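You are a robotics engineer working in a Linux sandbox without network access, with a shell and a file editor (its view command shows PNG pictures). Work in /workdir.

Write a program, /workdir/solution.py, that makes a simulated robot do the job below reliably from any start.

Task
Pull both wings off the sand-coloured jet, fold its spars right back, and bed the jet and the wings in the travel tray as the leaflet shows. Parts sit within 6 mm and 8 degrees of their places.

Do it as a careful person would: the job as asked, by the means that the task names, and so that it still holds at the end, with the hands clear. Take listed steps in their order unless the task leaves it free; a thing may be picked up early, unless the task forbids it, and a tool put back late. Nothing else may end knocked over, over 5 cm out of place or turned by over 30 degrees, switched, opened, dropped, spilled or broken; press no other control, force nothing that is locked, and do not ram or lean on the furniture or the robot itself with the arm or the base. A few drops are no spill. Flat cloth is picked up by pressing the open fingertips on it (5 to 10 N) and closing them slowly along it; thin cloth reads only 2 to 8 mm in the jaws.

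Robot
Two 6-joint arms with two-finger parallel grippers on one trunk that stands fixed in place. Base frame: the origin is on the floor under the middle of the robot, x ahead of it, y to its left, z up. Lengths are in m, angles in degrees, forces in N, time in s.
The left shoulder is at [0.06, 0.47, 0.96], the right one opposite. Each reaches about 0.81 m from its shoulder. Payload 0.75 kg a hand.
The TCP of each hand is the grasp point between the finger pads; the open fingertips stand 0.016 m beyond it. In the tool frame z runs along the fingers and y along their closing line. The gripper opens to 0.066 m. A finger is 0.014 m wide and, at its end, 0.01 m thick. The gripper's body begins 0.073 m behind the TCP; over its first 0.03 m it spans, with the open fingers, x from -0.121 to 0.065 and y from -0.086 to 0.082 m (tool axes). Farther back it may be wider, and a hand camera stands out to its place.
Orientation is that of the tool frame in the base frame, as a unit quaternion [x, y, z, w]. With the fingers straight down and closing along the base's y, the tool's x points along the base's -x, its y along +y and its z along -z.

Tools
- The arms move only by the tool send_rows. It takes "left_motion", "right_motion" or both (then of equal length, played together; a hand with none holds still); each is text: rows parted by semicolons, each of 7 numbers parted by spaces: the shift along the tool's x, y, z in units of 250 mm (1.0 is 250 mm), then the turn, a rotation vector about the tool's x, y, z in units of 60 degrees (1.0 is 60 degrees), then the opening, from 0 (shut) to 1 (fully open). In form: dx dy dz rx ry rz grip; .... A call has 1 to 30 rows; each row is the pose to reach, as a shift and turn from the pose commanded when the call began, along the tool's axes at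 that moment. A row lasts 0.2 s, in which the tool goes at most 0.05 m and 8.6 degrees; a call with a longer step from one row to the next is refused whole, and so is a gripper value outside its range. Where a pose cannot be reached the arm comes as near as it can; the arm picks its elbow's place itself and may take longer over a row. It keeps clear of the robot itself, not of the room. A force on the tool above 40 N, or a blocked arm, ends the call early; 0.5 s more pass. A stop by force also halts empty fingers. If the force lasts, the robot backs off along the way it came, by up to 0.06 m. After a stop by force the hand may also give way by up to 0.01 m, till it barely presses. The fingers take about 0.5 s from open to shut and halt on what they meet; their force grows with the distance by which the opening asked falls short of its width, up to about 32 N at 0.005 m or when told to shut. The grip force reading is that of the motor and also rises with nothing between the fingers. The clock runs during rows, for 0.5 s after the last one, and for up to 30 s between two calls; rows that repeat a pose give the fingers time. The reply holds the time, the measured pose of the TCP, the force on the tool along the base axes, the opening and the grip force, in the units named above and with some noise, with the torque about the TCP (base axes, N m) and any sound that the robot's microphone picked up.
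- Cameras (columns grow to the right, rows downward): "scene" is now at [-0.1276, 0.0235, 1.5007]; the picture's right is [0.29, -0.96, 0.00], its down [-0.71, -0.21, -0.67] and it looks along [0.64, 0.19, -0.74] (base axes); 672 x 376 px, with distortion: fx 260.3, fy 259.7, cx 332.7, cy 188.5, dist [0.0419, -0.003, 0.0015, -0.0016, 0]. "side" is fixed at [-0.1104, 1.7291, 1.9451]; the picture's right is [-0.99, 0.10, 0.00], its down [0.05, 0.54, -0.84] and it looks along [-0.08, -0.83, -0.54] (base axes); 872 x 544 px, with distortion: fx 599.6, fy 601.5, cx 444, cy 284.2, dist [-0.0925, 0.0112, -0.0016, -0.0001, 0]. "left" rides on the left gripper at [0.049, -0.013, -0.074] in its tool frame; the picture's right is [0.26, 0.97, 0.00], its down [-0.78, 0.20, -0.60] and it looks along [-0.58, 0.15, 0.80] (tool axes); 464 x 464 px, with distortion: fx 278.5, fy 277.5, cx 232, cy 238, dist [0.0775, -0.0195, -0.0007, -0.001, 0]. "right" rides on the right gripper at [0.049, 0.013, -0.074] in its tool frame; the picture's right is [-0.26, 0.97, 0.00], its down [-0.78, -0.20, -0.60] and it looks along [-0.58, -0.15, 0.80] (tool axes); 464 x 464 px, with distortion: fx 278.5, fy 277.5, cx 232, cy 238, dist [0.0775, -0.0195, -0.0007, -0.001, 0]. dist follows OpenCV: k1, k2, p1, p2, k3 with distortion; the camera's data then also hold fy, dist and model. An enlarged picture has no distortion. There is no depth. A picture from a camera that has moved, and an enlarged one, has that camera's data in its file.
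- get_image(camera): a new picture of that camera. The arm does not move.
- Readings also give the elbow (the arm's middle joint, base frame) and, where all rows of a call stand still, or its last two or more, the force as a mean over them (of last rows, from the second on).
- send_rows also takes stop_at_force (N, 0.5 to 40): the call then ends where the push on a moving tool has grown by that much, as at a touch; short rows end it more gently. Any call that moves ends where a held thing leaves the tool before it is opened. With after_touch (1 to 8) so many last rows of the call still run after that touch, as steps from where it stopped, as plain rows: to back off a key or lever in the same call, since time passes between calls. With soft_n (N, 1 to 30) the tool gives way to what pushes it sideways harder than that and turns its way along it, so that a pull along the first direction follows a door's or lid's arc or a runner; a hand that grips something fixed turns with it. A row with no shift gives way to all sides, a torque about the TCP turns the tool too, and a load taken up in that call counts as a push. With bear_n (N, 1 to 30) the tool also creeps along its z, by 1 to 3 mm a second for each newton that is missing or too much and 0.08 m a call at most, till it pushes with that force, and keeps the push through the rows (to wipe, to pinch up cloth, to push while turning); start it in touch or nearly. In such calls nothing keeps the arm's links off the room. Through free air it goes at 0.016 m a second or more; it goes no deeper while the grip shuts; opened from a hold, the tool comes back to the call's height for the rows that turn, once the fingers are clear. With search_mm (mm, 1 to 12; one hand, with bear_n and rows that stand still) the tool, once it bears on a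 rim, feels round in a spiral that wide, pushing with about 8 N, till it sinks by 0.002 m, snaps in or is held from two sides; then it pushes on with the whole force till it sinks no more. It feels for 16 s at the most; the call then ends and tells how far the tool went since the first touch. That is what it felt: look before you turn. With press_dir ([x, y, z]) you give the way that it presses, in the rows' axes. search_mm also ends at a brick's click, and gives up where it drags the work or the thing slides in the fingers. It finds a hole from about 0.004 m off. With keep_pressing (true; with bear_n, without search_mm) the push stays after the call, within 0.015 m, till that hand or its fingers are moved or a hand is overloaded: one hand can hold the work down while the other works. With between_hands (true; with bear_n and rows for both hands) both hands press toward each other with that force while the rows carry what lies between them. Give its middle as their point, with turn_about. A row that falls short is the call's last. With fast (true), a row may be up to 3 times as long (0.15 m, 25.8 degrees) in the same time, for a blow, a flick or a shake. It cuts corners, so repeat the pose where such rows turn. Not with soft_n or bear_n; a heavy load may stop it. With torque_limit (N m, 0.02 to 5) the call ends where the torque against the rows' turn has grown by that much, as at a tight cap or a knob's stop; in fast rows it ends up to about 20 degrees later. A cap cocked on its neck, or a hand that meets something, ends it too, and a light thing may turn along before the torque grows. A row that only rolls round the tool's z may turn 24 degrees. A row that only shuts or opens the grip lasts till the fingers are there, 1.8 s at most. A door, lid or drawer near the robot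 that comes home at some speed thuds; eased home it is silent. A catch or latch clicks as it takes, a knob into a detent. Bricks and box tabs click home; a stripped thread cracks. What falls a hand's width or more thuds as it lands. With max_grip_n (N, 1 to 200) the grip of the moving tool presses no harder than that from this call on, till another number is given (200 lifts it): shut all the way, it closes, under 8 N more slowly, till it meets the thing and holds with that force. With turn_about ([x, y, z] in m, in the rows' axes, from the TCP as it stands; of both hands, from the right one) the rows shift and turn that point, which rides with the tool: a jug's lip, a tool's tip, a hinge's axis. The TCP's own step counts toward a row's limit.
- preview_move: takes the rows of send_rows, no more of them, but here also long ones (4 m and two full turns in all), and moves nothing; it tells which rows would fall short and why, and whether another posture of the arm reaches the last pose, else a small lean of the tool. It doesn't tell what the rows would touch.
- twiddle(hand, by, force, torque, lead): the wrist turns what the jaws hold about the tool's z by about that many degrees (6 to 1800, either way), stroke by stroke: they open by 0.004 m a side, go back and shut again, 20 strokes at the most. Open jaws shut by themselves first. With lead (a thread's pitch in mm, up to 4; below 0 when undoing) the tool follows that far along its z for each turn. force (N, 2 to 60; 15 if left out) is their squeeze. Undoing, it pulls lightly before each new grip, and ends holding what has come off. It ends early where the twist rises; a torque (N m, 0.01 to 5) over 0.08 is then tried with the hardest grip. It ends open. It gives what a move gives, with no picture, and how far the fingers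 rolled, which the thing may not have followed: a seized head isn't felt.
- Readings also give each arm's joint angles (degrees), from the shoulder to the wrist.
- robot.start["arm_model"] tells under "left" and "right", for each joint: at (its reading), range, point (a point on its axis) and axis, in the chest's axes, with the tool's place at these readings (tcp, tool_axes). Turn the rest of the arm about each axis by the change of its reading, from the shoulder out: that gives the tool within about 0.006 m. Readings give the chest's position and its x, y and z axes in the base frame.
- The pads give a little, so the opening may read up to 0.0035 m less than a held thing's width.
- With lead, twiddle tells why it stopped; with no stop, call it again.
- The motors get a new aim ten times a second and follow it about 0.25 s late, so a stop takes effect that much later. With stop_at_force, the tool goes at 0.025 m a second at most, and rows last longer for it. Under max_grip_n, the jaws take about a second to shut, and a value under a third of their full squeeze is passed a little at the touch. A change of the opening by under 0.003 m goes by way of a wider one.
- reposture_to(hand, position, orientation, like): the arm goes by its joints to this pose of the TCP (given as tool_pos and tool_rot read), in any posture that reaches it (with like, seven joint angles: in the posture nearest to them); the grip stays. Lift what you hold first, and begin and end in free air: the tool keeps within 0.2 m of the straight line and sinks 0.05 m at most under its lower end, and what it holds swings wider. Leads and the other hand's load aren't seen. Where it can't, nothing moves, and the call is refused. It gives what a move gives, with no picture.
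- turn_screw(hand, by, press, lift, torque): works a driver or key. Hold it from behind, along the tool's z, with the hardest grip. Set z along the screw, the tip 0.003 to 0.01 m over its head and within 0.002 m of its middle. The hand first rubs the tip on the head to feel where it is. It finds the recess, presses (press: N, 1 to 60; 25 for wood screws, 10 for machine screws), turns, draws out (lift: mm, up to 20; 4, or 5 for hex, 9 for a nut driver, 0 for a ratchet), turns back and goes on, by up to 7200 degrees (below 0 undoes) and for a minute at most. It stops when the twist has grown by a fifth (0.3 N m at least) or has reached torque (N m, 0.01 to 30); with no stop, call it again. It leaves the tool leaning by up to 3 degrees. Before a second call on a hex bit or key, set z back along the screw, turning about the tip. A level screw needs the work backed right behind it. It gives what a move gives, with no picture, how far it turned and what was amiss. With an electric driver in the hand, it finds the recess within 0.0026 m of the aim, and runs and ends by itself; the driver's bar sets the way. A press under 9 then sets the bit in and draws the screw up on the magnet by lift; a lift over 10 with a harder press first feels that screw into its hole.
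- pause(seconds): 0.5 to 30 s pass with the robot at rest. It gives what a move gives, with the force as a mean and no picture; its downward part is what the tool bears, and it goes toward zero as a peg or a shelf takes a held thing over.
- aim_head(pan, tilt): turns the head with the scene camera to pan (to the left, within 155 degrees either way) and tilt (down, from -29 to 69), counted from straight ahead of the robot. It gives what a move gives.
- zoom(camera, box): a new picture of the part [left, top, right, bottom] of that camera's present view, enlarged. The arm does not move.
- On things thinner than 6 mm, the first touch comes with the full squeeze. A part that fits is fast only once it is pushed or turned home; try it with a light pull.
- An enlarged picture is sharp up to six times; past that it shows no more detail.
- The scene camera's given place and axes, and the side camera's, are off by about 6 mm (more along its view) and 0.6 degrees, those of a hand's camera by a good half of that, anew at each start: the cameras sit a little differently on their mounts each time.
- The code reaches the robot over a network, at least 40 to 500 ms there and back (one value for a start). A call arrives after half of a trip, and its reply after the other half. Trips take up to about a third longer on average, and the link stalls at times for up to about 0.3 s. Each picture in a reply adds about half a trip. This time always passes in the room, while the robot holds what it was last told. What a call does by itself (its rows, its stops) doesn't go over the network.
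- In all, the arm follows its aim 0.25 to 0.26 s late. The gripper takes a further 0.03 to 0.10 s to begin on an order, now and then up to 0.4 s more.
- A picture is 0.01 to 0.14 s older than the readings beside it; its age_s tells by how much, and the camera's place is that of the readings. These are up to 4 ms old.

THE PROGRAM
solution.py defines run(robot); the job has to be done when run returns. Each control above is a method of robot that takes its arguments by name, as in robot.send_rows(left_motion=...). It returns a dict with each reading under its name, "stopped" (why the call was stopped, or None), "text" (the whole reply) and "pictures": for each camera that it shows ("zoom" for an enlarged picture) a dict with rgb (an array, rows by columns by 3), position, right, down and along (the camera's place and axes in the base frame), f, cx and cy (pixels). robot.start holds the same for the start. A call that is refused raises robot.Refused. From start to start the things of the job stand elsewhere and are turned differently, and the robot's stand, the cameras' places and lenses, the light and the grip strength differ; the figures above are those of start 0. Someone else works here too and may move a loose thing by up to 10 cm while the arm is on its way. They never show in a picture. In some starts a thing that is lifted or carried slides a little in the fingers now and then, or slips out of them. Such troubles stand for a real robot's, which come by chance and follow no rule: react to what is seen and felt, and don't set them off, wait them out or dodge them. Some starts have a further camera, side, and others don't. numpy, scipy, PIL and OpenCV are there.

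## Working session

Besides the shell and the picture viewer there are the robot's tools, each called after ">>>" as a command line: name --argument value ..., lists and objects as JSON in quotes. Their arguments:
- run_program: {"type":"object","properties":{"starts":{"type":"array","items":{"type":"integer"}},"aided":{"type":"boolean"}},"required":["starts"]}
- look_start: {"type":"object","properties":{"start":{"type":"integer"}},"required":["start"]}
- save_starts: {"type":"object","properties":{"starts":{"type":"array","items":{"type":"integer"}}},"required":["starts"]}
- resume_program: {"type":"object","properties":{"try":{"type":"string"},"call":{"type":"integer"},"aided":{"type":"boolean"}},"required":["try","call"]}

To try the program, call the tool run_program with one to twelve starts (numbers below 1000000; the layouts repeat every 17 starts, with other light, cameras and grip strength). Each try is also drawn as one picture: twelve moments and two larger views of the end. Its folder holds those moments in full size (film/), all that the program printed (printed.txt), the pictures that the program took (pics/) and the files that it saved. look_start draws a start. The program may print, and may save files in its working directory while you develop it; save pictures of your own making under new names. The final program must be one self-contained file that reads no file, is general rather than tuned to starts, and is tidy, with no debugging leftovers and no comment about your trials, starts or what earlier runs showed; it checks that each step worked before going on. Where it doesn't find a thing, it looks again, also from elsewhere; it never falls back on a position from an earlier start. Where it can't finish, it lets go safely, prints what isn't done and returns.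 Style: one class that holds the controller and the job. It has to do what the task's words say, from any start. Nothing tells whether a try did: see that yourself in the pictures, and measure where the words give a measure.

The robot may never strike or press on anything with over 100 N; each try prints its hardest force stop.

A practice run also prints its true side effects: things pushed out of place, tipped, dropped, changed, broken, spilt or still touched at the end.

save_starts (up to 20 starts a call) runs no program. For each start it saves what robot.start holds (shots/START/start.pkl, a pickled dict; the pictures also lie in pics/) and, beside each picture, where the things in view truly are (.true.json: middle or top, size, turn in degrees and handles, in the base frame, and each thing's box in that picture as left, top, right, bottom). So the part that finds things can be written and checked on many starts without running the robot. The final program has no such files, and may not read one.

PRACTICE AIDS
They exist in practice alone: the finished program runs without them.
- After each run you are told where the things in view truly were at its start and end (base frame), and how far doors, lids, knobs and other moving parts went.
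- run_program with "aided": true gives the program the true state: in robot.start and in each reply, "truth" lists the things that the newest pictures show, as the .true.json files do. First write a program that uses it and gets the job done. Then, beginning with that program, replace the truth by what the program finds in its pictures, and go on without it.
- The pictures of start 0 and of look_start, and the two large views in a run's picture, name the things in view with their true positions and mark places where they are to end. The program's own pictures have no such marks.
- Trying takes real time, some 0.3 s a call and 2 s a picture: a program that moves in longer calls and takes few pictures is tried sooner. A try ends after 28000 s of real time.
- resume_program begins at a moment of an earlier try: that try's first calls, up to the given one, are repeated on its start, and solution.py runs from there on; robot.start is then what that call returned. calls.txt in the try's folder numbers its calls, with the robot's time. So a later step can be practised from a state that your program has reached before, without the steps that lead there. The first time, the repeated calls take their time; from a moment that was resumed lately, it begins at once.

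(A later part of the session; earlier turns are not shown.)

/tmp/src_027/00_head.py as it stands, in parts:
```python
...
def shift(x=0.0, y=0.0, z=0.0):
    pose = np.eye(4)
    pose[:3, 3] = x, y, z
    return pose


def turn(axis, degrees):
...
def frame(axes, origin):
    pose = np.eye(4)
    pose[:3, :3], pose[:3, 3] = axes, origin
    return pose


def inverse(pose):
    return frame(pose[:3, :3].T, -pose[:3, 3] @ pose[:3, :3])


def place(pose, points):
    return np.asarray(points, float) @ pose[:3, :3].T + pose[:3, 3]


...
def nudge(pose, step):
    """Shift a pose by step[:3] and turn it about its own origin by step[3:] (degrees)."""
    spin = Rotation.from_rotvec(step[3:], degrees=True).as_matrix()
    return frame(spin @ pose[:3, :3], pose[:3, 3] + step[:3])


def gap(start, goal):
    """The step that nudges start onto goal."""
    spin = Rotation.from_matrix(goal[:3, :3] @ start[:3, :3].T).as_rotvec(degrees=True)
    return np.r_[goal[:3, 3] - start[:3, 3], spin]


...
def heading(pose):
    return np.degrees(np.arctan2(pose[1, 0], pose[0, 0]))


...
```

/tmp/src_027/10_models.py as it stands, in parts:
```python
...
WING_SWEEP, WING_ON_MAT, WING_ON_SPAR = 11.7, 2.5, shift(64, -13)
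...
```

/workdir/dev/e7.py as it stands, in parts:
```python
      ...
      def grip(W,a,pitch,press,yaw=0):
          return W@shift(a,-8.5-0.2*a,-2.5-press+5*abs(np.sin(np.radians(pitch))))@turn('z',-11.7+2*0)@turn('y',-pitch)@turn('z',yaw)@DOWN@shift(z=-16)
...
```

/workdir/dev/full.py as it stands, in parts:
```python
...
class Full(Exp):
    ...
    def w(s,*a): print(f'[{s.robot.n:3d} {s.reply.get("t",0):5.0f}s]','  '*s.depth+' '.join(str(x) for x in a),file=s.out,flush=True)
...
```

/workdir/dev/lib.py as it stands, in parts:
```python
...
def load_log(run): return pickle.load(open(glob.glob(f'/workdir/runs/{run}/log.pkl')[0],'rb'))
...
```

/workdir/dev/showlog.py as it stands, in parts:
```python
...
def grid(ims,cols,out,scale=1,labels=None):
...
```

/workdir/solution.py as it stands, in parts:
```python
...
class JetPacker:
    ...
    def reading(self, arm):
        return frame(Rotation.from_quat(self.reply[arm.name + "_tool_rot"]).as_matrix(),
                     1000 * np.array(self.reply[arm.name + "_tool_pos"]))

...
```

```bash
cd /workdir; cut -c1-175 runs/027_start17/res.txt | grep -v " view " | grep -v "settle" | sed -n 1,125p
```

```text
[  0     0s] START_UP
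[ 11     7s]   CALIBRATE right .
[ 24    63s]   CALIBRATE left .
[ 35   111s] SURVEY .
[ 46   150s]     = tray [ -20.1 -214.7    0. ] h-0.1 t0.0 | err [-0.1  0.3  0.5] dh-0.1 tt0
[ 46   150s]     = jet [ 46.2 230.   -0.4] h-11.6 t0.0 | err [ 0.1 -0.  -0.4] dh0.4 tt0
[ 46   150s]     = port wing [-111.   167.5    2.9] h-7.0 t0.2 | err [-0.   0.5 -0.1] dh0.0 tt0 level1 sc0.88 w5.00
[ 46   150s]     = starboard wing [130.5 170.1  45.4] h-0.1 t2.9 | err [0.5 1.1 1.4] dh-0.1 tt3 level0 sc0.75 w3.70
[ 46   150s]     = spars {-1: np.float64(0.0), 1: np.float64(-0.5)} [0.0, 0.0] ['the port spar is not folded', 'the starboard spar is not folded', 'the jet is not in its bed',
[ 46   150s] PULL_APART starboard wing
[ 46   150s]   !! NoWay the starboard wing does not point to the left
[ 46   150s] BRING_JET_BETWEEN starboard wing
[ 46   150s]   plan jet left (0, -1, -20, 1) -> [-60. 180.   0.] h75 t0 0.3s
[ 46   150s]   PICK left jet (0, -1, -20, 1)
[ 49   165s]     follow 0.96 n102 step[-0.4 -0.1  0.3  0.  -0.1  0.1] jet [ 45.7 229.9  -0.1] h-11.6 t0.1 | err [-0.4 -0.1 -0.1] dh0.4 tt0
[ 51   167s]     follow 0.94 n64 step[-0.6  0.2  0.2  0.1  0.   0.1] jet [ 45.1 230.1   0.1] h-11.4 t0.2 | err [-1.   0.   0.1] dh0.6 tt0
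[ 55   174s]     jaws 0.0 -> 1.9 gf 33.2 tool [-14.5  86.2  62.8] F[-0.2 -0.9  0.8]
[ 55   174s]   SET_JET_DOWN left .
[ 55   174s]     LIFT left 20
[ 57   177s]       follow 0.98 n29 step[-1.8  2.7 14.3  0.8  0.1  0.6] jet [ 43.4 232.8  14.4] h-10.8 t0.9 | err [-0.7  0.  -0.6] dh0.2 tt1
[ 59   179s]     follow 0.87 n22 step[-0.1 -3.9  3.6 -1.1  1.4 -0.3] jet [ 43.3 228.9  18. ] h-11.2 t1.4 | err [-0.5  0.  -1. ] dh-0.2 tt0
[ 61   183s]     follow 0.91 n25 step[-53.6  20.7   2.4   1.5  -1.7  34.8] jet [-10.3 249.6  20.4] h23.6 t1.0 | err [-0.4  0.7 -0.6] dh-0.4 tt1
[ 63   187s]     follow 0.99 n27 step[-44.  -35.4   0.4  -0.4   0.1  34.4] jet [-54.3 214.1  20.8] h58.0 t0.6 | err [ 1.1  0.8 -0.2] dh-0.0 tt0
[ 65   190s]     follow 1.00 n27 step[ -8.  -34.5   0.3  -0.1   0.1  17.4] jet [-62.3 179.6  21.1] h75.4 t0.7 | err [2.4 0.6 0.1] dh0.4 tt0
[ 68   196s]     RELEASE left 60
[ 69   197s]       jaws 21.9 -> 21.9 gf 0.0 tool [ 77.7 112.   63.1] F[-2.3  2.1  0.1]
[ 71   201s] SURVEY .
[ 81   234s]     = tray [ -20.1 -214.7    0. ] h-0.1 t0.1 | err [-0.1  0.3  0.5] dh-0.1 tt0
[ 81   234s]     = jet [-62.6 180.1   0. ] h75.3 t0.0 | err [0.4 0.  0. ] dh0.3 tt0
[ 81   234s]     = starboard wing [  0.2 260.8  45.3] h87.0 t2.1 | err [0.2 0.8 0.3] dh-0.0 tt3 level0 sc0.76 w3.56
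[ 81   234s]     = port wing [-111.2  167.4    2.5] h-7.1 t0.0 | err [-0.2  0.4 -0.5] dh-0.1 tt0 level1 sc0.76 w1.28
[ 81   234s]     = spars {-1: np.float64(0.0), 1: np.float64(0.5)} [0.0, 0.0] ['the port spar is not folded', 'the starboard spar is not folded', 'the jet is not in its bed', 
[ 81   234s] PULL_APART starboard wing
[ 81   234s]   plan starboard wing left (1, -8, -30, -1) -> [ 26.1 359.5  45.3] h87 t2 0.1s
[ 81   234s]   plan jet right (-1, -19, -42, -1) -> [-62.6 180.1   0. ] h75 t0 0.0s
[ 84   246s]   PICK right jet (-1, -19, -42, -1)
[ 86   252s]     follow 0.99 n36 step[ 0.2  0.   0.   0.   0.  -0.2] jet [-62.4 180.1   0. ] h75.1 t0.0 | err [0.6 0.1 0. ] dh0.1 tt0
[ 88   254s]     follow 0.98 n28 step[ 0.2 -0.   0.1 -0.  -0.1 -0.1] jet [-62.2 180.1   0.1] h75.0 t0.1 | err [0.8 0.  0.1] dh0.0 tt0
[ 94   265s]     jaws 0.0 -> 15.9 gf 33.4 tool [-39.8  58.   50.4] F[ 2.5  2.2 -0.8]
[ 95   265s]   follow 0.97 n16 step[ 0.8 -0.4 -0.  -0.3 -0.4 -0.8] jet [-61.4 179.7   0.1] h74.2 t0.5 | err [ 1.3 -0.   0.1] dh-0.8 tt0
[ 95   265s]   PICK left starboard wing (1, -8, -30, -1)
[ 97   271s]     follow 0.77 n82 step[-3.   1.   0.3  0.1 -0.3  1.3] starboard wing [ -0.3 260.4  45.6] h87.2 t1.6 | err [-0.3  0.4  0.6] dh0.2 tt3
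[ 99   273s]     follow 0.76 n76 step[-0.3 -0.2 -0.3 -0.3 -0.3  0.3] starboard wing [ -0.6 260.2  45.4] h87.4 t1.5 | err [0.4 0.2 0.4] dh0.4 tt3
[104   282s]     jaws 0.0 -> 45.2 gf 32.7 tool [  8.5 260.6  51.3] F[ 4.2 -1.2  0. ]
   STOPPED 105 send_rows stopped in row 26 (left hand): the arm was blocked; the commanded pose is now the measured one
[105   288s]   HALT left ['stopped in row 26 (left hand): the arm was blocked; the commanded pose is now the measured one'] [ 1.3  0.6 -0.6]
[105   288s]   !! Trouble the left arm halted: stopped in row 26 (left hand): the arm was blocked; the commanded pose is now the measured one
[105   288s] RECOVER
[106   290s]   RELEASE left
[107   291s]     jaws 46.9 -> 47.3 gf 0.2 tool [  8.5 284.7  53.1] F[ 0.3 -0.5 -2.4]
[110   298s]   RELEASE right
[111   299s]     jaws 22.3 -> 22.4 gf 0.1 tool [-70.   91.8  63.1] F[0.2 1.2 0.6]
[113   303s] SURVEY .
[127   347s]     = tray [ -20.1 -214.7    0. ] h-0.1 t0.1 | err [-0.1  0.3  0.5] dh-0.1 tt0
[127   347s]     = jet [-78.2 216.2   0.9] h59.6 t1.7 | err [ 0.1  0.7 -0.1] dh-0.4 tt2
[127   347s]     = port wing [-111.9  167.1    2.5] h-7.0 t0.1 | err [-0.9  0.1 -0.5] dh-0.0 tt4 level1 sc0.78 w1.73
[127   347s]     = starboard wing [  2.5 277.8  43.6] h73.0 t2.9 | err [ 0.5  0.8 -0.4] dh0.0 tt4 level0 sc0.75 w3.36
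[127   347s]     = spars {-1: np.float64(16.0), 1: np.float64(3.0)} [16.0, 2.9] ['the port spar is not folded', 'the starboard spar is not folded', 'the jet is not in its bed'
[127   347s] PULL_APART starboard wing
[127   347s]   plan starboard wing left (1, -8, -30, 1) -> [ 53.4 370.8  43.6] h73 t3 0.2s
[127   347s]   plan jet right (-1, -19, -42, 1) -> [-78.2 216.2   0.9] h60 t2 0.0s
[130   360s]   PICK right jet (-1, -19, -42, 1)
[132   366s]     follow 0.73 n88 step[-0.1 -0.7  0.6 -0.   0.2 -0. ] jet [-78.2 215.5   1.5] h59.5 t1.8 | err [0.2 0.  0.5] dh-0.5 tt2
[134   368s]     follow 0.64 n59 step[-0.7  0.  -0.1 -0.2  0.4  0.1] jet [-78.9 215.5   1.4] h59.7 t2.1 | err [-0.2  0.2  0.4] dh-0.3 tt2
[137   375s]     jaws 0.0 -> 16.9 gf 33.4 tool [-73.4  90.3  57.3] F[-1.9 -2.3  0.4]
[138   375s]   follow FAILED jet [-79.2 216.1   1. ] h59.6 t2.0 | err [-0.6 -0.3  0. ] dh-0.4 tt2
[138   375s]   !! Trouble the jet is not where it should be
[138   375s] RECOVER
[139   377s]   RELEASE right
[140   378s]     jaws 23.9 -> 24.0 gf 0.0 tool [-73.2  90.3  57.3] F[-0.5  0.5 -0.3]
[142   382s] SURVEY .
[153   415s]     = tray [ -20.1 -214.7    0. ] h-0.1 t0.1 | err [-0.1  0.3  0.5] dh-0.1 tt0
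[153   415s]     = jet [-77.9 216.4   0.9] h59.7 t1.7 | err [ 0.4 -0.1 -0.1] dh-0.3 tt2
[153   415s]     = starboard wing [  2.1 278.2  43.8] h73.7 t3.2 | err [ 0.1  1.2 -0.2] dh0.7 tt4 level0 sc0.74 w3.32
[153   415s]     = port wing [-111.9  167.1    2.5] h-6.9 t0.1 | err [-0.9  0.1 -0.5] dh0.1 tt4 level1 sc0.78 w1.74
[153   415s]     = spars {-1: np.float64(14.5), 1: np.float64(3.0)} [14.7, 2.9] ['the port spar is not folded', 'the starboard spar is not folded', 'the jet is not in its bed'
[153   415s] PULL_APART starboard wing
[153   415s]   plan starboard wing left (1, -8, -30, 1) -> [ 51.9 371.8  43.8] h74 t3 0.1s
[153   415s]   plan jet right (-1, -19, -42, -1) -> [-77.9 216.4   0.9] h60 t2 0.0s
[156   426s]   PICK right jet (-1, -19, -42, -1)
[158   433s]     follow 0.95 n41 step[ 0.1  0.1  0.1  0.   0.1 -0.3] jet [-77.8 216.5   1. ] h59.4 t1.7 | err [ 0.6 -0.1 -0. ] dh-0.6 tt2
[160   435s]     follow 0.94 n30 step[ 0.1  0.1 -0.1  0.1 -0.   0. ] jet [-77.7 216.6   0.9] h59.4 t1.6 | err [ 0.7 -0.1 -0.1] dh-0.6 tt2
[164   442s]     jaws 0.0 -> 15.9 gf 33.2 tool [-74.7  92.1  55.9] F[-1.  -1.4  0.7]
[165   442s]   follow 0.94 n27 step[ 0.5 -0.2 -1.  -0.7 -0.1 -0.1] jet [-77.2 216.4  -0.1] h59.3 t2.3 | err [ 1.1  0.4 -1.2] dh-0.7 tt2
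[165   442s]   PICK left starboard wing (1, -8, -30, 1)
[167   447s]     follow 0.64 n79 step[-2.4  1.1  2.1 -0.8  0.4  3. ] starboard wing [  0.7 279.2  44.1] h76.4 t4.4 | err [0.7 1.2 0.1] dh0.4 tt4
[169   450s]     follow 0.68 n84 step[-1.1  0.5  0.1 -0.5 -0.8  1.6] starboard wing [ -0.4 279.7  44.3] h77.9 t4.3 | err [0.6 1.7 0.3] dh-0.1 tt4
[174   460s]     jaws 0.0 -> 43.3 gf 32.4 tool [  8.1 278.3  50.6] F[ 0.7 -1.4 -0.1]
   STOPPED 175 send_rows stopped in row 24 (left hand): the arm was blocked; the commanded pose is now the measured one
[175   465s]   HALT left ['stopped in row 24 (left hand): the arm was blocked; the commanded pose is now the measured one'] [ 3.6 -1.3 -0.3]
[175   465s]   !! Trouble the left arm halted: stopped in row 24 (left hand): the arm was blocked; the commanded pose is now the measured one
[175   465s] RECOVER
[176   467s]   RELEASE left
[177   468s]     jaws 47.4 -> 47.6 gf 0.1 tool [ 24.7 284.6  50.2] F[ 0.8 -0.3  0.6]
[180   474s]   RELEASE right
[181   476s]     jaws 22.7 -> 22.6 gf 0.1 tool [-66.9  99.4  66.6] F[-3.6 -3.   0.9]
[183   480s] SURVEY .
[196   520s]     = tray [ -20.1 -214.7    0. ] h-0.1 t0.1 | err [-0.1  0.3  0.5] dh-0.1 tt0
[196   520s]     = jet [-65.2 219.4  -0.1] h59.7 t0.1 | err [ 0.7  0.3 -0.1] dh-0.3 tt0
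[196   520s]     = starboard wing [ 12.8 279.4  46. ] h75.4 t3.9 | err [ 0.8  0.4 -0. ] dh0.4 tt5 level0 sc0.74 w3.26
[196   520s]     = port wing [-117.4  167.6    2.5] h-5.7 t0.0 | err [-0.4  0.6 -0.5] dh0.3 tt0 level1 sc0.80 w2.02
[196   520s]     = spars {-1: np.float64(6.5), 1: np.float64(4.0)} [6.8, 3.7] ['the port spar is not folded', 'the starboard spar is not folded', 'the jet is not in its bed', 
[196   520s] PULL_APART starboard wing
[196   520s]   plan starboard wing left (1, 5, -30, -1) -> [ 59.7 374.5  46. ] h75 t4 0.2s
[196   520s]   plan jet right (-1, -19, -42, 1) -> [-65.2 219.4  -0.1] h60 t0 0.0s
[199   532s]   PICK right jet (-1, -19, -42, 1)
[201   538s]     follow 0.78 n97 step[ 0.2 -0.1  0.2 -0.1 -0.1 -0.3] jet [-65.1 219.2   0.1] h59.4 t0.1 | err [0.8 0.3 0.1] dh-0.6 tt0
[203   540s]     follow 0.64 n62 step[-0.5 -0.3 -0.2 -0.2  0.3  0.1] jet [-65.6 218.9  -0. ] h59.5 t0.3 | err [ 0.6  0.1 -0. ] dh-0.5 tt0
[207   548s]     jaws 0.0 -> 16.7 gf 32.7 tool [-69.4  93.6  50.8] F[-0.3 -1.2  0. ]
[208   548s]   follow FAILED jet [-65.8 219.6  -0.3] h59.4 t0.1 | err [ 0.3  0.7 -0.3] dh-0.6 tt0
[208   548s]   !! Trouble the jet is not where it should be
[208   548s] RECOVER
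[209   551s]   RELEASE right
[210   552s]     jaws 23.7 -> 24.0 gf 0.0 tool [-69.4  93.6  50.8] F[ 0.8  2.4 -1.1]
[212   556s] SURVEY .
[222   590s]     = tray [ -20.1 -214.7    0. ] h-0.1 t0.2 | err [-0.1  0.3  0.5] dh-0.1 tt0
[222   590s]     = jet [-65.5 219.3  -0.1] h59.6 t0.1 | err [ 0.5  0.2 -0.1] dh-0.4 tt0
[222   590s]     = starboard wing [ 13.2 279.   46. ] h74.6 t3.9 | err [ 0.2  1.  -0. ] dh0.6 tt5 level0 sc0.74 w3.27
[222   590s]     = port wing [-117.4  167.6    2.5] h-5.7 t0.0 | err [-0.4  0.6 -0.5] dh0.3 tt0 level1 sc0.79 w1.99
[222   590s]     = spars {-1: np.float64(6.5), 1: np.float64(4.5)} [6.9, 4.2] ['the port spar is not folded', 'the starboard spar is not folded', 'the jet is not in its bed', 
[222   590s] TAKE_OFF starboard wing
[222   590s]   plan starboard wing left (1, -8, 0, 1) -> [ 61.5 373.3  46. ] h75 t4 1.5s
[222   590s]   PICK left starboard wing (1, -8, 0, 1)
[225   606s]     follow 0.70 n89 step[-0.1 -0.1  1.3 -0.9 -0.6 -0.1] starboard wing [ 13.1 278.9  47.3] h74.4 t3.2 | err [0.1 0.9 1.3] dh0.4 tt5
[227   610s]     follow 0.69 n89 step[-0.2 -0.1  0.  -0.3 -0.5 -0. ] starboard wing [ 12.9 278.8  47.3] h74.4 t2.7 | err [-0.1  0.8  1.3] dh0.4 tt5
```

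```bash
cd /workdir; cat dev/showlog.py; grep " view " runs/027_start17/res.txt | sed -n 6,28p | cut -c1-80
```

```text
import pickle,sys,cv2,numpy as np
def grid(ims,cols,out,scale=1,labels=None):
    ims=[cv2.resize(i,None,fx=scale,fy=scale,interpolation=cv2.INTER_CUBIC if scale>1 else cv2.INTER_AREA) if scale!=1 else i.copy() for i in ims]
    H=max(i.shape[0] for i in ims); W=max(i.shape[1] for i in ims)
    rows=(len(ims)+cols-1)//cols
    M=np.zeros((rows*H,cols*W,3),np.uint8)
    for k,i in enumerate(ims):
        if labels: cv2.putText(i,str(labels[k]),(4,14),0,0.5,(255,0,0),1)
        M[k//cols*H:k//cols*H+i.shape[0],k%cols*W:k%cols*W+i.shape[1]]=i
    cv2.imwrite(out,M[...,::-1])
if __name__=='__main__':
    L=pickle.load(open(sys.argv[1],'rb'))
    idx=eval(sys.argv[5])
    grid([L[i]['rgb'] for i in idx],int(sys.argv[3]),sys.argv[2],float(sys.argv[4]),[f"{i} {L[i]['tag']}" for i in idx])
[ 35   111s]     view 10 left ok 0.74 n197 [-3.   0.8 -1.8 -0.4 -0.2 -0.1]
[ 42   132s]   view 13 left ok 0.69 n278 [ 2.   1.4 -0.8  0.4 -0.3  0.2]
[ 46   150s]   view 14 left ok 0.83 n188 [ 0.2  1.7  0.8 -0.   0.1  0.5]
[ 49   165s]     view 15 left ok 0.87 n206 [-0.6 -0.4  0.6 -0.2  0.2 -0.1]
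[ 51   167s]     view 16 left ok 0.84 n94 [ 0.  -0.1 -0.3 -0.   0.  -0. ]
[ 57   177s]       view 17 left UNSURE 0.49 n5 [ 0.1 -0.2  0.3 -0.  -0.   0. ]
[ 59   179s]     view 18 left UNSURE 0.65 n6 [-0.1 -0.2  0.2 -0.   0.   0. ]
[ 61   183s]     view 19 left UNSURE 0.68 n10 [ 0.3 -0.4  0.5 -0.1 -0.1  0. ]
[ 63   187s]     view 20 left UNSURE 0.49 n6 [ 0.5 -0.4  0.6 -0.1 -0.1  0. ]
[ 65   190s]     view 21 left UNSURE 0.62 n8 [ 0.2 -0.   0.2 -0.  -0.   0. ]
[ 78   221s]   view 24 left ok 0.74 n400 [-0.3  0.9 -0.4  0.4 -0.  -0. ]
[ 81   234s]   view 25 left ok 0.84 n298 [-0.4 -0.2 -0.4 -0.3  0.   0.3]
[ 86   252s]     view 26 right ok 0.68 n157 [ 0.1  0.2 -1.1 -0.  -0.1  0. ]
[ 88   254s]     view 27 right ok 0.60 n92 [ 0.   0.1 -0.5  0.  -0.1  0. ]
[ 95   265s]   view 28 right ok 0.52 n36 [ 0.   0.  -0.   0.  -0.  -0.1]
[ 97   271s]     view 29 left ok 0.67 n292 [-0.6  0.6  0.2 -0.2  0.1 -0.3]
[ 99   273s]     view 30 left ok 0.64 n224 [ 0.2  0.  -0.3 -0.1  0.  -0.1]
[124   334s]   view 33 left ok 0.77 n394 [-0.   0.3 -0.4  0.3 -0.1 -0.1]
[127   347s]   view 34 left ok 0.86 n334 [-0.4 -0.2 -0.2 -0.3 -0.   0.3]
[132   366s]     view 35 right ok 0.56 n101 [-0.5  0.5  0.1  0.   0.   0.1]
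[134   368s]     view 36 right ok 0.49 n71 [ 0.1  0.4 -0.2  0.1 -0.  -0.1]
[138   375s]   view 37 right ok 0.49 n52 [-0.   0.  -0.2  0.  -0.   0. ]
[150   403s]   view 40 left ok 0.77 n378 [ 0.   0.4 -0.3  0.3 -0.1 -0.1]
```

```bash
cd /workdir; python3 - <<'E'
import pickle,sys,cv2,numpy as np
sys.path.insert(0,'dev')
from showlog import grid
L=pickle.load(open('runs/027_start17/log.pkl','rb'))
grid([L[i]['rgb'] for i in (29,30,25,13)],2,'v/a.png',1.4,[29,30,25,13])
E
```

```text
(no output)
```

View /workdir/v/a.png

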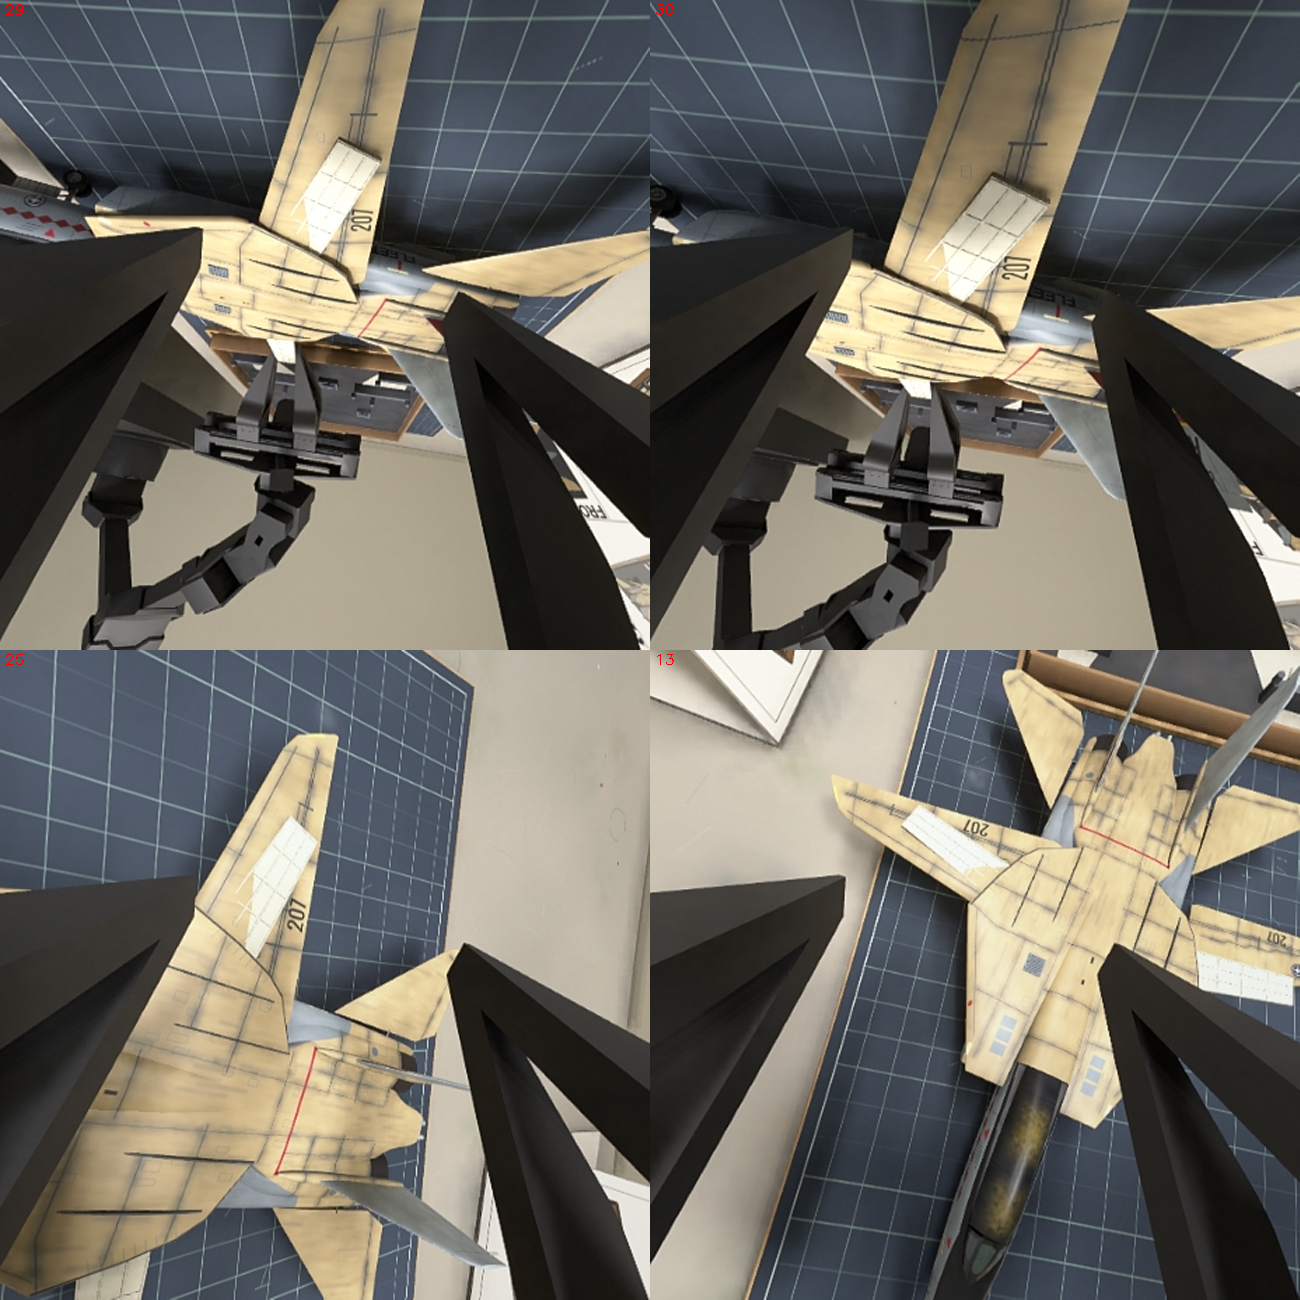

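```bash
cd /workdir; cat > dev/t48.py <<'E'
# relative pose of a wing in the jet's frame over a run (truth)
from lib import *
L=load_log(sys.argv[1]); name=sys.argv[2]; last=None
for i,e in enumerate(L):
    T=e['truth']; 
    try: j=T['sand-coloured jet']; w=T[f'sand-coloured {name} wing']
    except KeyError: continue
    J=shift(*np.array(j['centre'])*1e3)@turn('z',j['yaw']+90); r=place(inverse(J),np.array(w['centre'])*1e3)+(0,0,50)
    cur=np.r_[r,(w['yaw']-j['yaw']+180)%360-180,w['tilt'],T.get(name+' stub spar',{}).get('now',-1)]
    if last is None or np.abs(cur-last).max()>2.5: print(i,e['n'],cur.round(0),'jet tilt',j['tilt']); last=cur
E
cd dev; python3 t48.py 027_start17 starboard; python3 t48.py 027_start15 starboard;  python3 t48.py 027_start15 port; python3 t48.py 027_start7 starboard; cd ..;  cut -c1-150 runs/027_start17/res.txt | grep -E "^\[.{10}\] [A-Z]|!!|came along|plan" | sed -n 28,200p | awk '$2+0>0 || 1' | cut -c1-120 | head -90
```

```text
0 7 [ 95. -42.  44.  12.   3.  -1.] jet tilt 0
30 99 [ 93. -39.  45.  12.   3.   0.] jet tilt 0
31 120 [ 92. -39.  43.  13.   4.   3.] jet tilt 2
45 167 [ 91. -38.  43.  16.   4.   1.] jet tilt 2
47 189 [ 91. -38.  46.  15.   5.   4.] jet tilt 0
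69 261 [ 91. -39.  46.  14.   4.   7.] jet tilt 0
79 291 [ 90. -36.  46.  16.   5.   6.] jet tilt 0
99 361 [ 88. -39.  46.  13.   4.  11.] jet tilt 0
115 416 [ 87. -38.  46.  12.   4.  14.] jet tilt 0
117 437 [ 86. -37.  46.  15.   4.  14.] jet tilt 0
134 484 [ 83. -36.  46.  17.   4.  13.] jet tilt 0
156 565 [ 84. -34.  46.  17.   5.  16.] jet tilt 0
174 622 [ 84. -34.  46.  17.   4.  19.] jet tilt 0
175 624 [ 84. -32.  50.  22.  11.  15.] jet tilt 8
176 625 [ 84. -33.  49.  22.  15.  15.] jet tilt 11
177 633 [ 88. -33.  47.  18.   4.  20.] jet tilt 0
179 637 [ 88. -29.  47.  22.   4.  16.] jet tilt 0
181 642 [ 92. -29.  47.  22.   4.  17.] jet tilt 0
184 654 [ 95. -30.  47.  21.   4.  18.] jet tilt 0
185 657 [ 99. -28.  47.  22.   4.  19.] jet tilt 0
186 659 [108. -40.   3.  34.   0.  25.] jet tilt 0
188 671 [109. -34.   3.  36.   0.  25.] jet tilt 0
0 7 [133. -54.  46.  29.  12.   3.] jet tilt 0
20 62 [133. -57.  46.  28.  12.   4.] jet tilt 0
30 105 [134. -56.  43.  27.   9.   4.] jet tilt 2
31 107 [133. -57.  49.  27.  13.   4.] jet tilt 1
34 121 [133. -59.  46.  27.  12.   4.] jet tilt 0
42 155 [ 109. -103.   54.  -10.   13.   48.] jet tilt 4
50 181 [ 112. -103.   55.   -5.   12.   48.] jet tilt 4
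51 189 [135. -91.  58.  16.   9.  48.] jet tilt 6
0 7 [ -88. -168.   50.   38.    3.    0.] jet tilt 0
20 62 [ -91. -167.   49.   39.    2.    0.] jet tilt 0
30 105 [ -94. -162.   36.   39.    5.    0.] jet tilt 2
31 107 [ -96. -162.   41.   37.    7.    0.] jet tilt 1
32 109 [-115.  -93.  -15.   16.   15.    0.] jet tilt 2
33 111 [-99. -73. -15.  11.  15.   0.] jet tilt 2
34 121 [-105.  -74.   -6.    5.   15.    0.] jet tilt 0
42 155 [-120.  -41.   -4.  -20.   13.    0.] jet tilt 4
50 181 [-109.  -48.   -6.  -21.   14.    0.] jet tilt 4
51 189 [-143. -113. -698.    6.  180.    0.] jet tilt 6
0 7 [145. -49.  48.   6.   9.   2.] jet tilt 0
5 15 [135. -64.   3. 133. 180.   2.] jet tilt 0
16 56 [131. -70.   3. 130. 180.   2.] jet tilt 0
19 68 [133. -68.   3. 131. 180.  48.] jet tilt 0
23 83 [134. -66.  -2. 131. 180.  48.] jet tilt 1
24 85 [136. -62.  -1. 131. 180.  48.] jet tilt 2
26 88 [116. 101. -35. 127. 180.  48.] jet tilt 1
28 91 [126. 263. -38. 122. 180.  48.] jet tilt 1
30 94 [147. 372. -42. 119. 180.  48.] jet tilt 1
33 102 [143. 372. -15. 119. 180.  48.] jet tilt 0
37 115 [142. 373.  -3. 119. 180.  48.] jet tilt 0
63 206 [140. 375.  22. 121. 179.  48.] jet tilt 0
64 213 [141. 375.  -3. 121. 180.  48.] jet tilt 0
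68 225 [132. 377.  22. 120. 180.  48.] jet tilt 0
69 233 [-97. 128.  21.  43. 169.  48.] jet tilt 0
[196   520s]   plan jet right (-1, -19, -42, 1) -> [-65.2 219.4  -0.1] h60 t0 0.0s
[208   548s]   !! Trouble the jet is not where it should be
[208   548s] RECOVER
[212   556s] SURVEY .
[222   590s] TAKE_OFF starboard wing
[222   590s]   plan starboard wing left (1, -8, 0, 1) -> [ 61.5 373.3  46. ] h75 t4 1.5s
[235   623s]   jet came along 0.96 jet [-46.9 253.   -0.3] h60.6 t0.3 | err [ 0.8  0.9 -0.3] dh-0.4 tt0
[235   623s]   !! Trouble the starboard wing sits tight
[235   623s] RECOVER
[239   631s] SURVEY .
[249   663s] TAKE_OFF starboard wing
[249   663s]   plan starboard wing left (1, -8, 0, -1) -> [ 77.3 408.   45.9] h75 t4 2.0s
[264   693s]   jet came along 0.99 jet [-29.4 288.    0. ] h58.7 t0.2 | err [0.7 0.9 0. ] dh-0.3 tt0
[264   693s]   !! Trouble the starboard wing sits tight
[264   693s] RECOVER
[268   701s] SURVEY .
[279   739s] TAKE_OFF starboard wing
[279   739s]   plan starboard wing left (1, -8, 10, 1) -> [101.1 442.6  46. ] h74 t4 1.6s
[292   772s]   jet came along 0.92 jet [-12.6 321.3  -0.1] h58.4 t0.2 | err [ 0.5  1.3 -0.1] dh0.4 tt0
[292   772s]   !! Trouble the starboard wing sits tight
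[292   772s] RECOVER
[296   780s] SURVEY .
[306   812s] TAKE_OFF starboard wing
[306   812s]   plan starboard wing left (1, 5, 25, -1) -> [115.5 476.3  45.8] h75 t4 1.9s
[317   839s]   jet came along 0.99 jet [  8.1 355.2  -0.2] h57.7 t0.3 | err [ 0.8  1.3 -0.2] dh-0.3 tt0
[317   839s]   !! Trouble the starboard wing sits tight
[317   839s] RECOVER
[321   847s] SURVEY .
[333   887s] BRING_JET_NEARER starboard wing
[333   887s]   plan jet left (0, -1, -20, 1) -> [-60. 340.   0.] h75 t0 0.2s
[358   939s] SURVEY .
[369   973s] DRAG starboard wing
[369   973s]   !! NoWay the starboard wing is out of reach
[369   973s] PULL_APART starboard wing
[369   973s]   plan starboard wing left (1, -8, -42, -1) -> [ 23.1 520.8  45.7] h89 t4 0.7s
[369   973s]   !! NoWay no way was found to move the jet
[369   973s] BRING_JET_BETWEEN starboard wing
[369   973s]   plan jet left (0, 1, -20, 1) -> [-60. 180.   0.] h75 t0 0.2s
[391  1026s] SURVEY .
[401  1058s] DRAG starboard wing
[401  1058s]   !! NoWay the starboard wing is out of reach
[401  1058s] PULL_APART starboard wing
[401  1058s]   plan starboard wing left (1, -8, -42, -1) -> [ 26.9 361.1  45.6] h88 t4 0.4s
[401  1058s]   plan jet right (-1, -19, -42, -1) -> [-59.6 179.8  -0. ] h75 t0 0.0s
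[423  1112s]   !! Trouble the left arm halted: stopped in row 23 (left hand): the arm was blocked; the commanded pose is
[423  1112s] RECOVER
[431  1127s] SURVEY .
[444  1169s] DRAG starboard wing
[444  1169s]   !! NoWay the starboard wing is out of reach
[444  1169s] PULL_APART starboard wing
[444  1169s]   !! NoWay no way was found to move the starboard wing
[444  1169s] TAKE_OFF starboard wing
[444  1169s]   plan starboard wing left (1, -8, -15, -1) -> [ 39.6 369.4  45.3] h78 t3 1.8s
[456  1194s]   jet came along 0.99 jet [-59.8 249.1   0.1] h61.5 t0.0 | err [0.2 0.1 0.1] dh-0.5 tt0
[456  1194s]   !! Trouble the starboard wing sits tight
[456  1194s] RECOVER
[460  1202s] SURVEY .
[471  1240s] DRAG starboard wing
[471  1240s]   !! NoWay the starboard wing is out of reach
[471  1240s] PULL_APART starboard wing
[471  1240s]   !! NoWay no way was found to move the starboard wing
[471  1240s] TAKE_OFF starboard wing
[471  1240s]   plan starboard wing left (1, -8, -15, 1) -> [ 56.6 403.3  45.4] h77 t4 2.1s
[484  1275s]   jet came along 0.87 jet [-42.9 280.1  -0.1] h63.7 t0.1 | err [ 0.1  0.1 -0.1] dh-0.3 tt0
[484  1275s]   !! Trouble the starboard wing sits tight
[484  1275s] RECOVER
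[488  1282s] SURVEY .
[498  1314s] DRAG starboard wing
[498  1314s]   !! NoWay the starboard wing is out of reach
[498  1314s] PULL_APART starboard wing
[498  1314s]   !! NoWay no way was found to move the starboard wing
[498  1314s] TAKE_OFF starboard wing
[498  1314s]   plan starboard wing left (1, 50, 10, -1) -> [ 65.5 443.3  45.5] h81 t4 2.3s
[505  1333s]     !! Trouble the fingers missed the starboard wing
[505  1333s] RECOVER
[508  1338s] SURVEY .
[519  1376s] DRAG starboard wing
[519  1376s]   !! NoWay the starboard wing is out of reach
[519  1376s] PULL_APART starboard wing
[519  1376s]   !! NoWay no way was found to move the starboard wing
[519  1376s] TAKE_OFF starboard wing
[519  1376s]   plan starboard wing left (1, 50, 10, 1) -> [ 67.4 442.5  45.5] h80 t4 2.2s
[528  1404s]     !! Trouble the fingers missed the starboard wing
[528  1404s] RECOVER
[531  1409s] SURVEY .
[541  1441s] DRAG starboard wing
[541  1441s]   !! NoWay the starboard wing is out of reach
[541  1441s] PULL_APART starboard wing
[541  1441s]   !! NoWay no way was found to move the starboard wing
[541  1441s] BRING_JET_NEARER starboard wing
```

```bash
cd /workdir; sed -n 100,106p runs/027_start17/calls.txt | cut -c1-150; cat > dev/mini.py <<'E'

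# ======== development only
np.set_printoptions(precision=0, suppress=True, linewidth=200)
class Mini:
    def __init__(s, robot, name='starboard'):
        s.robot=robot; s.r=robot.start; s.T={}; s.name=name; s.look()
        s.aim={h:s.read(h) for h in('left','right')}; s.grip={h:0.0 for h in s.aim}
    def read(s,h): return frame(Rotation.from_quat(s.r[h+'_tool_rot']).as_matrix(),1000*np.array(s.r[h+'_tool_pos']))
    def look(s):
        for c in ('scene',):
            r=s.robot.get_image(camera=c); t=r.get('truth') or []
            s.T.update({x['name']:x for x in (t if isinstance(t,list) else t['things'])}); s.r=r
    def pose(s,n):
        t=s.T['sand-coloured '+n]; return shift(*np.array(t['centre'])*1e3-(0,0,50*(n=='jet')))@turn('z',t['yaw']+90)
    def show(s,tag):
        s.look(); J,W=s.pose('jet'),s.pose(s.name+' wing'); R=inverse(J)@W
        print(tag,'| wing in jet',R[:3,3],'h%.0f'%heading(R),'t',s.T[f'sand-coloured {s.name} wing']['tilt'],'| spars',[s.T.get(n+' stub spar',{}).get('now') for n in('port','starboard')],'| jet',J[:3,3],'h%.0f'%heading(J),'t',s.T['sand-coloured jet']['tilt'],
              '|',*[f"{h[0]} F{np.array(s.r[h+'_ft_force'])} w{s.r[h+'_width']*1e3:.0f} lag{gap(s.read(h),s.aim[h])}" for h in s.aim])
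    def go(s,paths,**k):
        "paths: hand -> list of poses (base frame), equal lengths after subdivision"
        n=max(len(p) for p in paths.values()); kw={}
        for first in range(0,n,30):
            for h,p in paths.items():
                rows=[' '.join(f'{v:.5f}' for v in (*gap(np.eye(4),inverse(s.aim[h])@a)/np.repeat([250,60],3),s.grip[h])) for a in p[first:first+30]]
                kw[h+'_motion']='; '.join(rows); s.aim[h]=p[first:first+30][-1]
            s.r=s.robot.send_rows(**kw,**k)
            if s.r['stopped']:
                print('   STOP',s.r['stopped'][:70]); s.aim={h:s.read(h) for h in s.aim}; return False
        return True
    def path(s,h,step,pivot=None,n=8,start=None):
        "shift and turn, in the wing's span axes, about a pivot given in the wing's frame"
        W=s.pose(s.name+' wing')@turn('z',-WING_SWEEP); P=W@shift(*(pivot if pivot is not None else (0,0,0)))
        a=s.aim[h] if start is None else start
        return [P@nudge(np.eye(4),np.array(step,float)*k/n)@inverse(P)@a for k in range(1,n+1)]
    def do(s,h,step,pivot=None,n=8,**k):
        ok=s.go({h:s.path(h,step,pivot,n)},**k); s.show(f'{h[0]} {np.array(step)}'); return ok
def run(robot): experiment(Mini(robot))
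E
cat > mini.sh <<'E'
#!/bin/sh
cd /workdir; cat src/00_head.py src/10_models.py dev/mini.py - > solution.py; python3 -c "compile(open('solution.py').read(),'s','exec')"
E
chmod +x mini.sh; ./mini.sh <<'E'
def experiment(m):
    m.show('start')
    for k in range(4): m.do('left',(0,12,0,0,0,8),(0,0,0))
    for k in range(3): m.do('left',(15,0,0,0,0,0),(0,0,0))
E
```

```text
100 275.5 s send_rows
101 277.6 s send_rows
102 279.2 s send_rows
103 280.8 s send_rows
104 282.5 s send_rows
105 288.3 s send_rows
106 290.2 s send_rows
```

>>> resume_program --try "027_start17" --call 104 --aided true

```text
start 17: the program crashed; ended at 282 s after 1 calls; force stops 0; side effects: show port spar is still touched; show starboard wing is still touched; picture: runs/028_start17/film.png
truly, at the start (base frame, m): sand-coloured jet middle [0.551, 0.23, 0.8], turned -102.0 degrees; sand-coloured port wing middle [0.394, 0.167, 0.753], turned -97.0 degrees; sand-coloured starboard wing middle [0.635, 0.169, 0.794], turned -90.0 degrees; travel board middle [0.505, 0.0, 0.747], turned -90.0 degrees; port stub spar middle [0.462, 0.199, 0.797], turned to 0.0 degrees (shut 48.0, open 0.0); travel tray middle [0.485, -0.215, 0.763], turned -90.0 degrees
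truly, at the end (base frame, m): sand-coloured jet middle [0.442, 0.18, 0.801], turned -16.0 degrees; sand-coloured port wing middle [0.394, 0.167, 0.753], turned -97.0 degrees; sand-coloured starboard wing middle [0.506, 0.259, 0.795], turned -3.0 degrees; starboard stub spar middle [0.511, 0.245, 0.797], turned to 0.4 degrees (shut 48.0, open 0.0); port stub spar middle [0.466, 0.089, 0.799], turned to 0.5 degrees (shut 48.0, open 0.0); travel board middle [0.505, 0.0, 0.747], turned -90.0 degrees; travel tray middle [0.485, -0.215, 0.763], turned -90.0 degrees; travel leaflet middle [0.833, -0.125, 0.873], turned -95.0 degrees; engine kit board middle [0.735, 0.315, 0.418], turned -90.0 degrees
truly, parts that move: port stub spar turns from 48 (shut) to 0 (open) degrees: 0 at the start, 0 to 0.5 on the way, 0.5 at the end; starboard stub spar turns from 48 (shut) to 0 (open) degrees: 0 at the start, 0 to 0.8 on the way, 0.4 at the end
Traceback (most recent call last):
  File "solution.py", line 461, in run
    def run(robot): experiment(Mini(robot))
                               ~~~~^^^^^^^
  File "solution.py", line 431, in __init__
    s.aim={h:s.read(h) for h in('left','right')}; s.grip={h:0.0 for h in s.aim}
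             ~~~~~~^^^
  File "solution.py", line 432, in read
    def read(s,h): return frame(Rotation.from_quat(s.r[h+'_tool_rot']).as_matrix(),1000*np.array(s.r[h+'_tool_pos']))
                                                   ~~~^^^^^^^^^^^^^^^
KeyError: 'left_tool_rot'
```

```bash
cd /workdir; sed -i 's/else t\[.things.\])}); s.r=r$/else t["things"])})/' dev/mini.py; grep -n "things" dev/mini.py; ./mini.sh <<'E'
def experiment(m):
    m.show('start')
    for k in range(4): m.do('left',(0,12,0,0,0,8),(0,0,0))
    for k in range(3): m.do('left',(15,0,0,0,0,0),(0,0,0))
E
```

```text
12:            s.T.update({x['name']:x for x in (t if isinstance(t,list) else t["things"])})
```

>>> resume_program --try "027_start17" --call 104 --aided true

```text
start 17: the program ran to its end; ended at 298 s after 16 calls; force stops 0; side effects: show port spar is still touched; show starboard spar is still touched; show starboard wing is still touched; picture: runs/029_start17/film.png
truly, at the start (base frame, m): sand-coloured jet middle [0.551, 0.23, 0.8], turned -102.0 degrees; sand-coloured port wing middle [0.394, 0.167, 0.753], turned -97.0 degrees; sand-coloured starboard wing middle [0.635, 0.169, 0.794], turned -90.0 degrees; travel board middle [0.505, 0.0, 0.747], turned -90.0 degrees; port stub spar middle [0.462, 0.199, 0.797], turned to 0.0 degrees (shut 48.0, open 0.0); travel tray middle [0.485, -0.215, 0.763], turned -90.0 degrees
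truly, at the end (base frame, m): sand-coloured jet middle [0.409, 0.188, 0.825], turned -5.0 degrees; sand-coloured port wing middle [0.394, 0.167, 0.753], turned -97.0 degrees; sand-coloured starboard wing middle [0.45, 0.276, 0.809], turned 13.0 degrees; starboard stub spar middle [0.46, 0.265, 0.808], turned to -0.0 degrees (shut 48.0, open 0.0); port stub spar middle [0.448, 0.103, 0.81], turned to -0.0 degrees (shut 48.0, open 0.0); travel board middle [0.505, 0.0, 0.747], turned -90.0 degrees; travel tray middle [0.485, -0.215, 0.763], turned -90.0 degrees; travel leaflet middle [0.833, -0.125, 0.873], turned -95.0 degrees
truly, parts that move: port stub spar turns from 48 (shut) to 0 (open) degrees: 0 at the start, 0 to 0.5 on the way, -0 at the end; starboard stub spar turns from 48 (shut) to 0 (open) degrees: 0.4 at the start, -0 to 0.4 on the way, -0 at the end
start | wing in jet [ 94. -40.  44.] h13 t 3 | spars [0.5, 0.4] | jet [442. 180. 751.] h74 t 1 | l F[ 2. -1. -0.] w45 lag[0. 0. 0. 0. 0. 0.] r F[ 0.  1. -2.] w15 lag[0. 0. 0. 0. 0. 0.]
l [ 0 12  0  0  0  8] | wing in jet [ 92. -40.  44.] h14 t 3 | spars [-0.0, -0.0] | jet [436. 178. 751.] h78 t 1 | l F[ 5. -2. -0.] w45 lag[1. 1. 2. 0. 0. 2.] r F[-0.  0. -2.] w15 lag[-1.  0. -0. -0.  1. -1.]
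l [ 0 12  0  0  0  8] | wing in jet [ 92. -38.  41.] h15 t 7 | spars [-0.0, -0.0] | jet [430. 178. 755.] h80 t 4 | l F[ 3. -1.  0.] w44 lag[ 1.  1.  4. -0.  1.  2.] r F[ 0. -1. -2.] w15 lag[ 0. -0. -1.  0.  1. -1.]
l [ 0 12  0  0  0  8] | wing in jet [ 92. -35.  37.] h16 t 14 | spars [-0.0, -0.0] | jet [426. 176. 765.] h83 t 11 | l F[ 4. -1.  0.] w42 lag[ 1.  2.  2. -0.  1.  3.] r F[ 1. -0.  1.] w15 lag[-0. -0. -1. -0.  1. -1.]
l [ 0 12  0  0  0  8] | wing in jet [ 91. -35.  37.] h17 t 15 | spars [-0.0, -0.0] | jet [420. 173. 767.] h87 t 13 | l F[ 4. -2.  0.] w42 lag[ 1.  4.  0. -1.  2.  5.] r F[2. 1. 0.] w15 lag[-2.  1. -2. -0.  1. -1.]
l [15  0  0  0  0  0] | wing in jet [ 91. -34.  36.] h17 t 17 | spars [-0.0, -0.0] | jet [417. 175. 771.] h87 t 15 | l F[ 4. -6.  0.] w41 lag[ 4. 17. -2. -0.  2.  5.] r F[2. 3. 2.] w15 lag[ 0. -2. -3. -0.  1. -0.]
l [15  0  0  0  0  0] | wing in jet [ 92. -33.  34.] h18 t 19 | spars [-0.0, -0.0] | jet [414. 181. 775.] h86 t 16 | l F[ 1. -6.  4.] w40 lag[ 7. 26. -5.  0.  3.  6.] r F[3. 6. 2.] w15 lag[ 5. -8. -5. -1.  1. -1.]
l [15  0  0  0  0  0] | wing in jet [ 91. -33.  34.] h18 t 19 | spars [-0.0, -0.0] | jet [409. 188. 775.] h85 t 17 | l F[  3. -12.   2.] w40 lag[ 9. 35. -5.  0.  3.  7.] r F[2. 9. 1.] w15 lag[ 12. -13.  -6.  -1.   1.  -1.]
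```

```bash
cd /workdir; ./mini.sh <<'E'
def experiment(m):
    m.show('start')
    m.do('left',(0,0,-10,0,5,0),(0,0,0))
    m.do('left',(0,0,-10,0,5,0),(0,0,0))
    m.do('left',(30,0,0,0,0,0),(0,0,0))
    m.do('left',(30,0,0,0,0,0),(0,0,0))
    for k in range(2):
        m.do('left',(0,0,0,12,0,0),(0,0,0),5)
        m.do('left',(0,0,0,-24,0,0),(0,0,0),8)
        m.do('left',(0,0,0,12,0,0),(0,0,0),5)
    for k in range(2):
        m.do('left',(0,0,0,0,0,-15),(0,0,0),5)
        m.do('left',(0,0,0,0,0,30),(0,0,0),8)
        m.do('left',(0,0,0,0,0,-15),(0,0,0),5)
E
```

```text
(no output)
```

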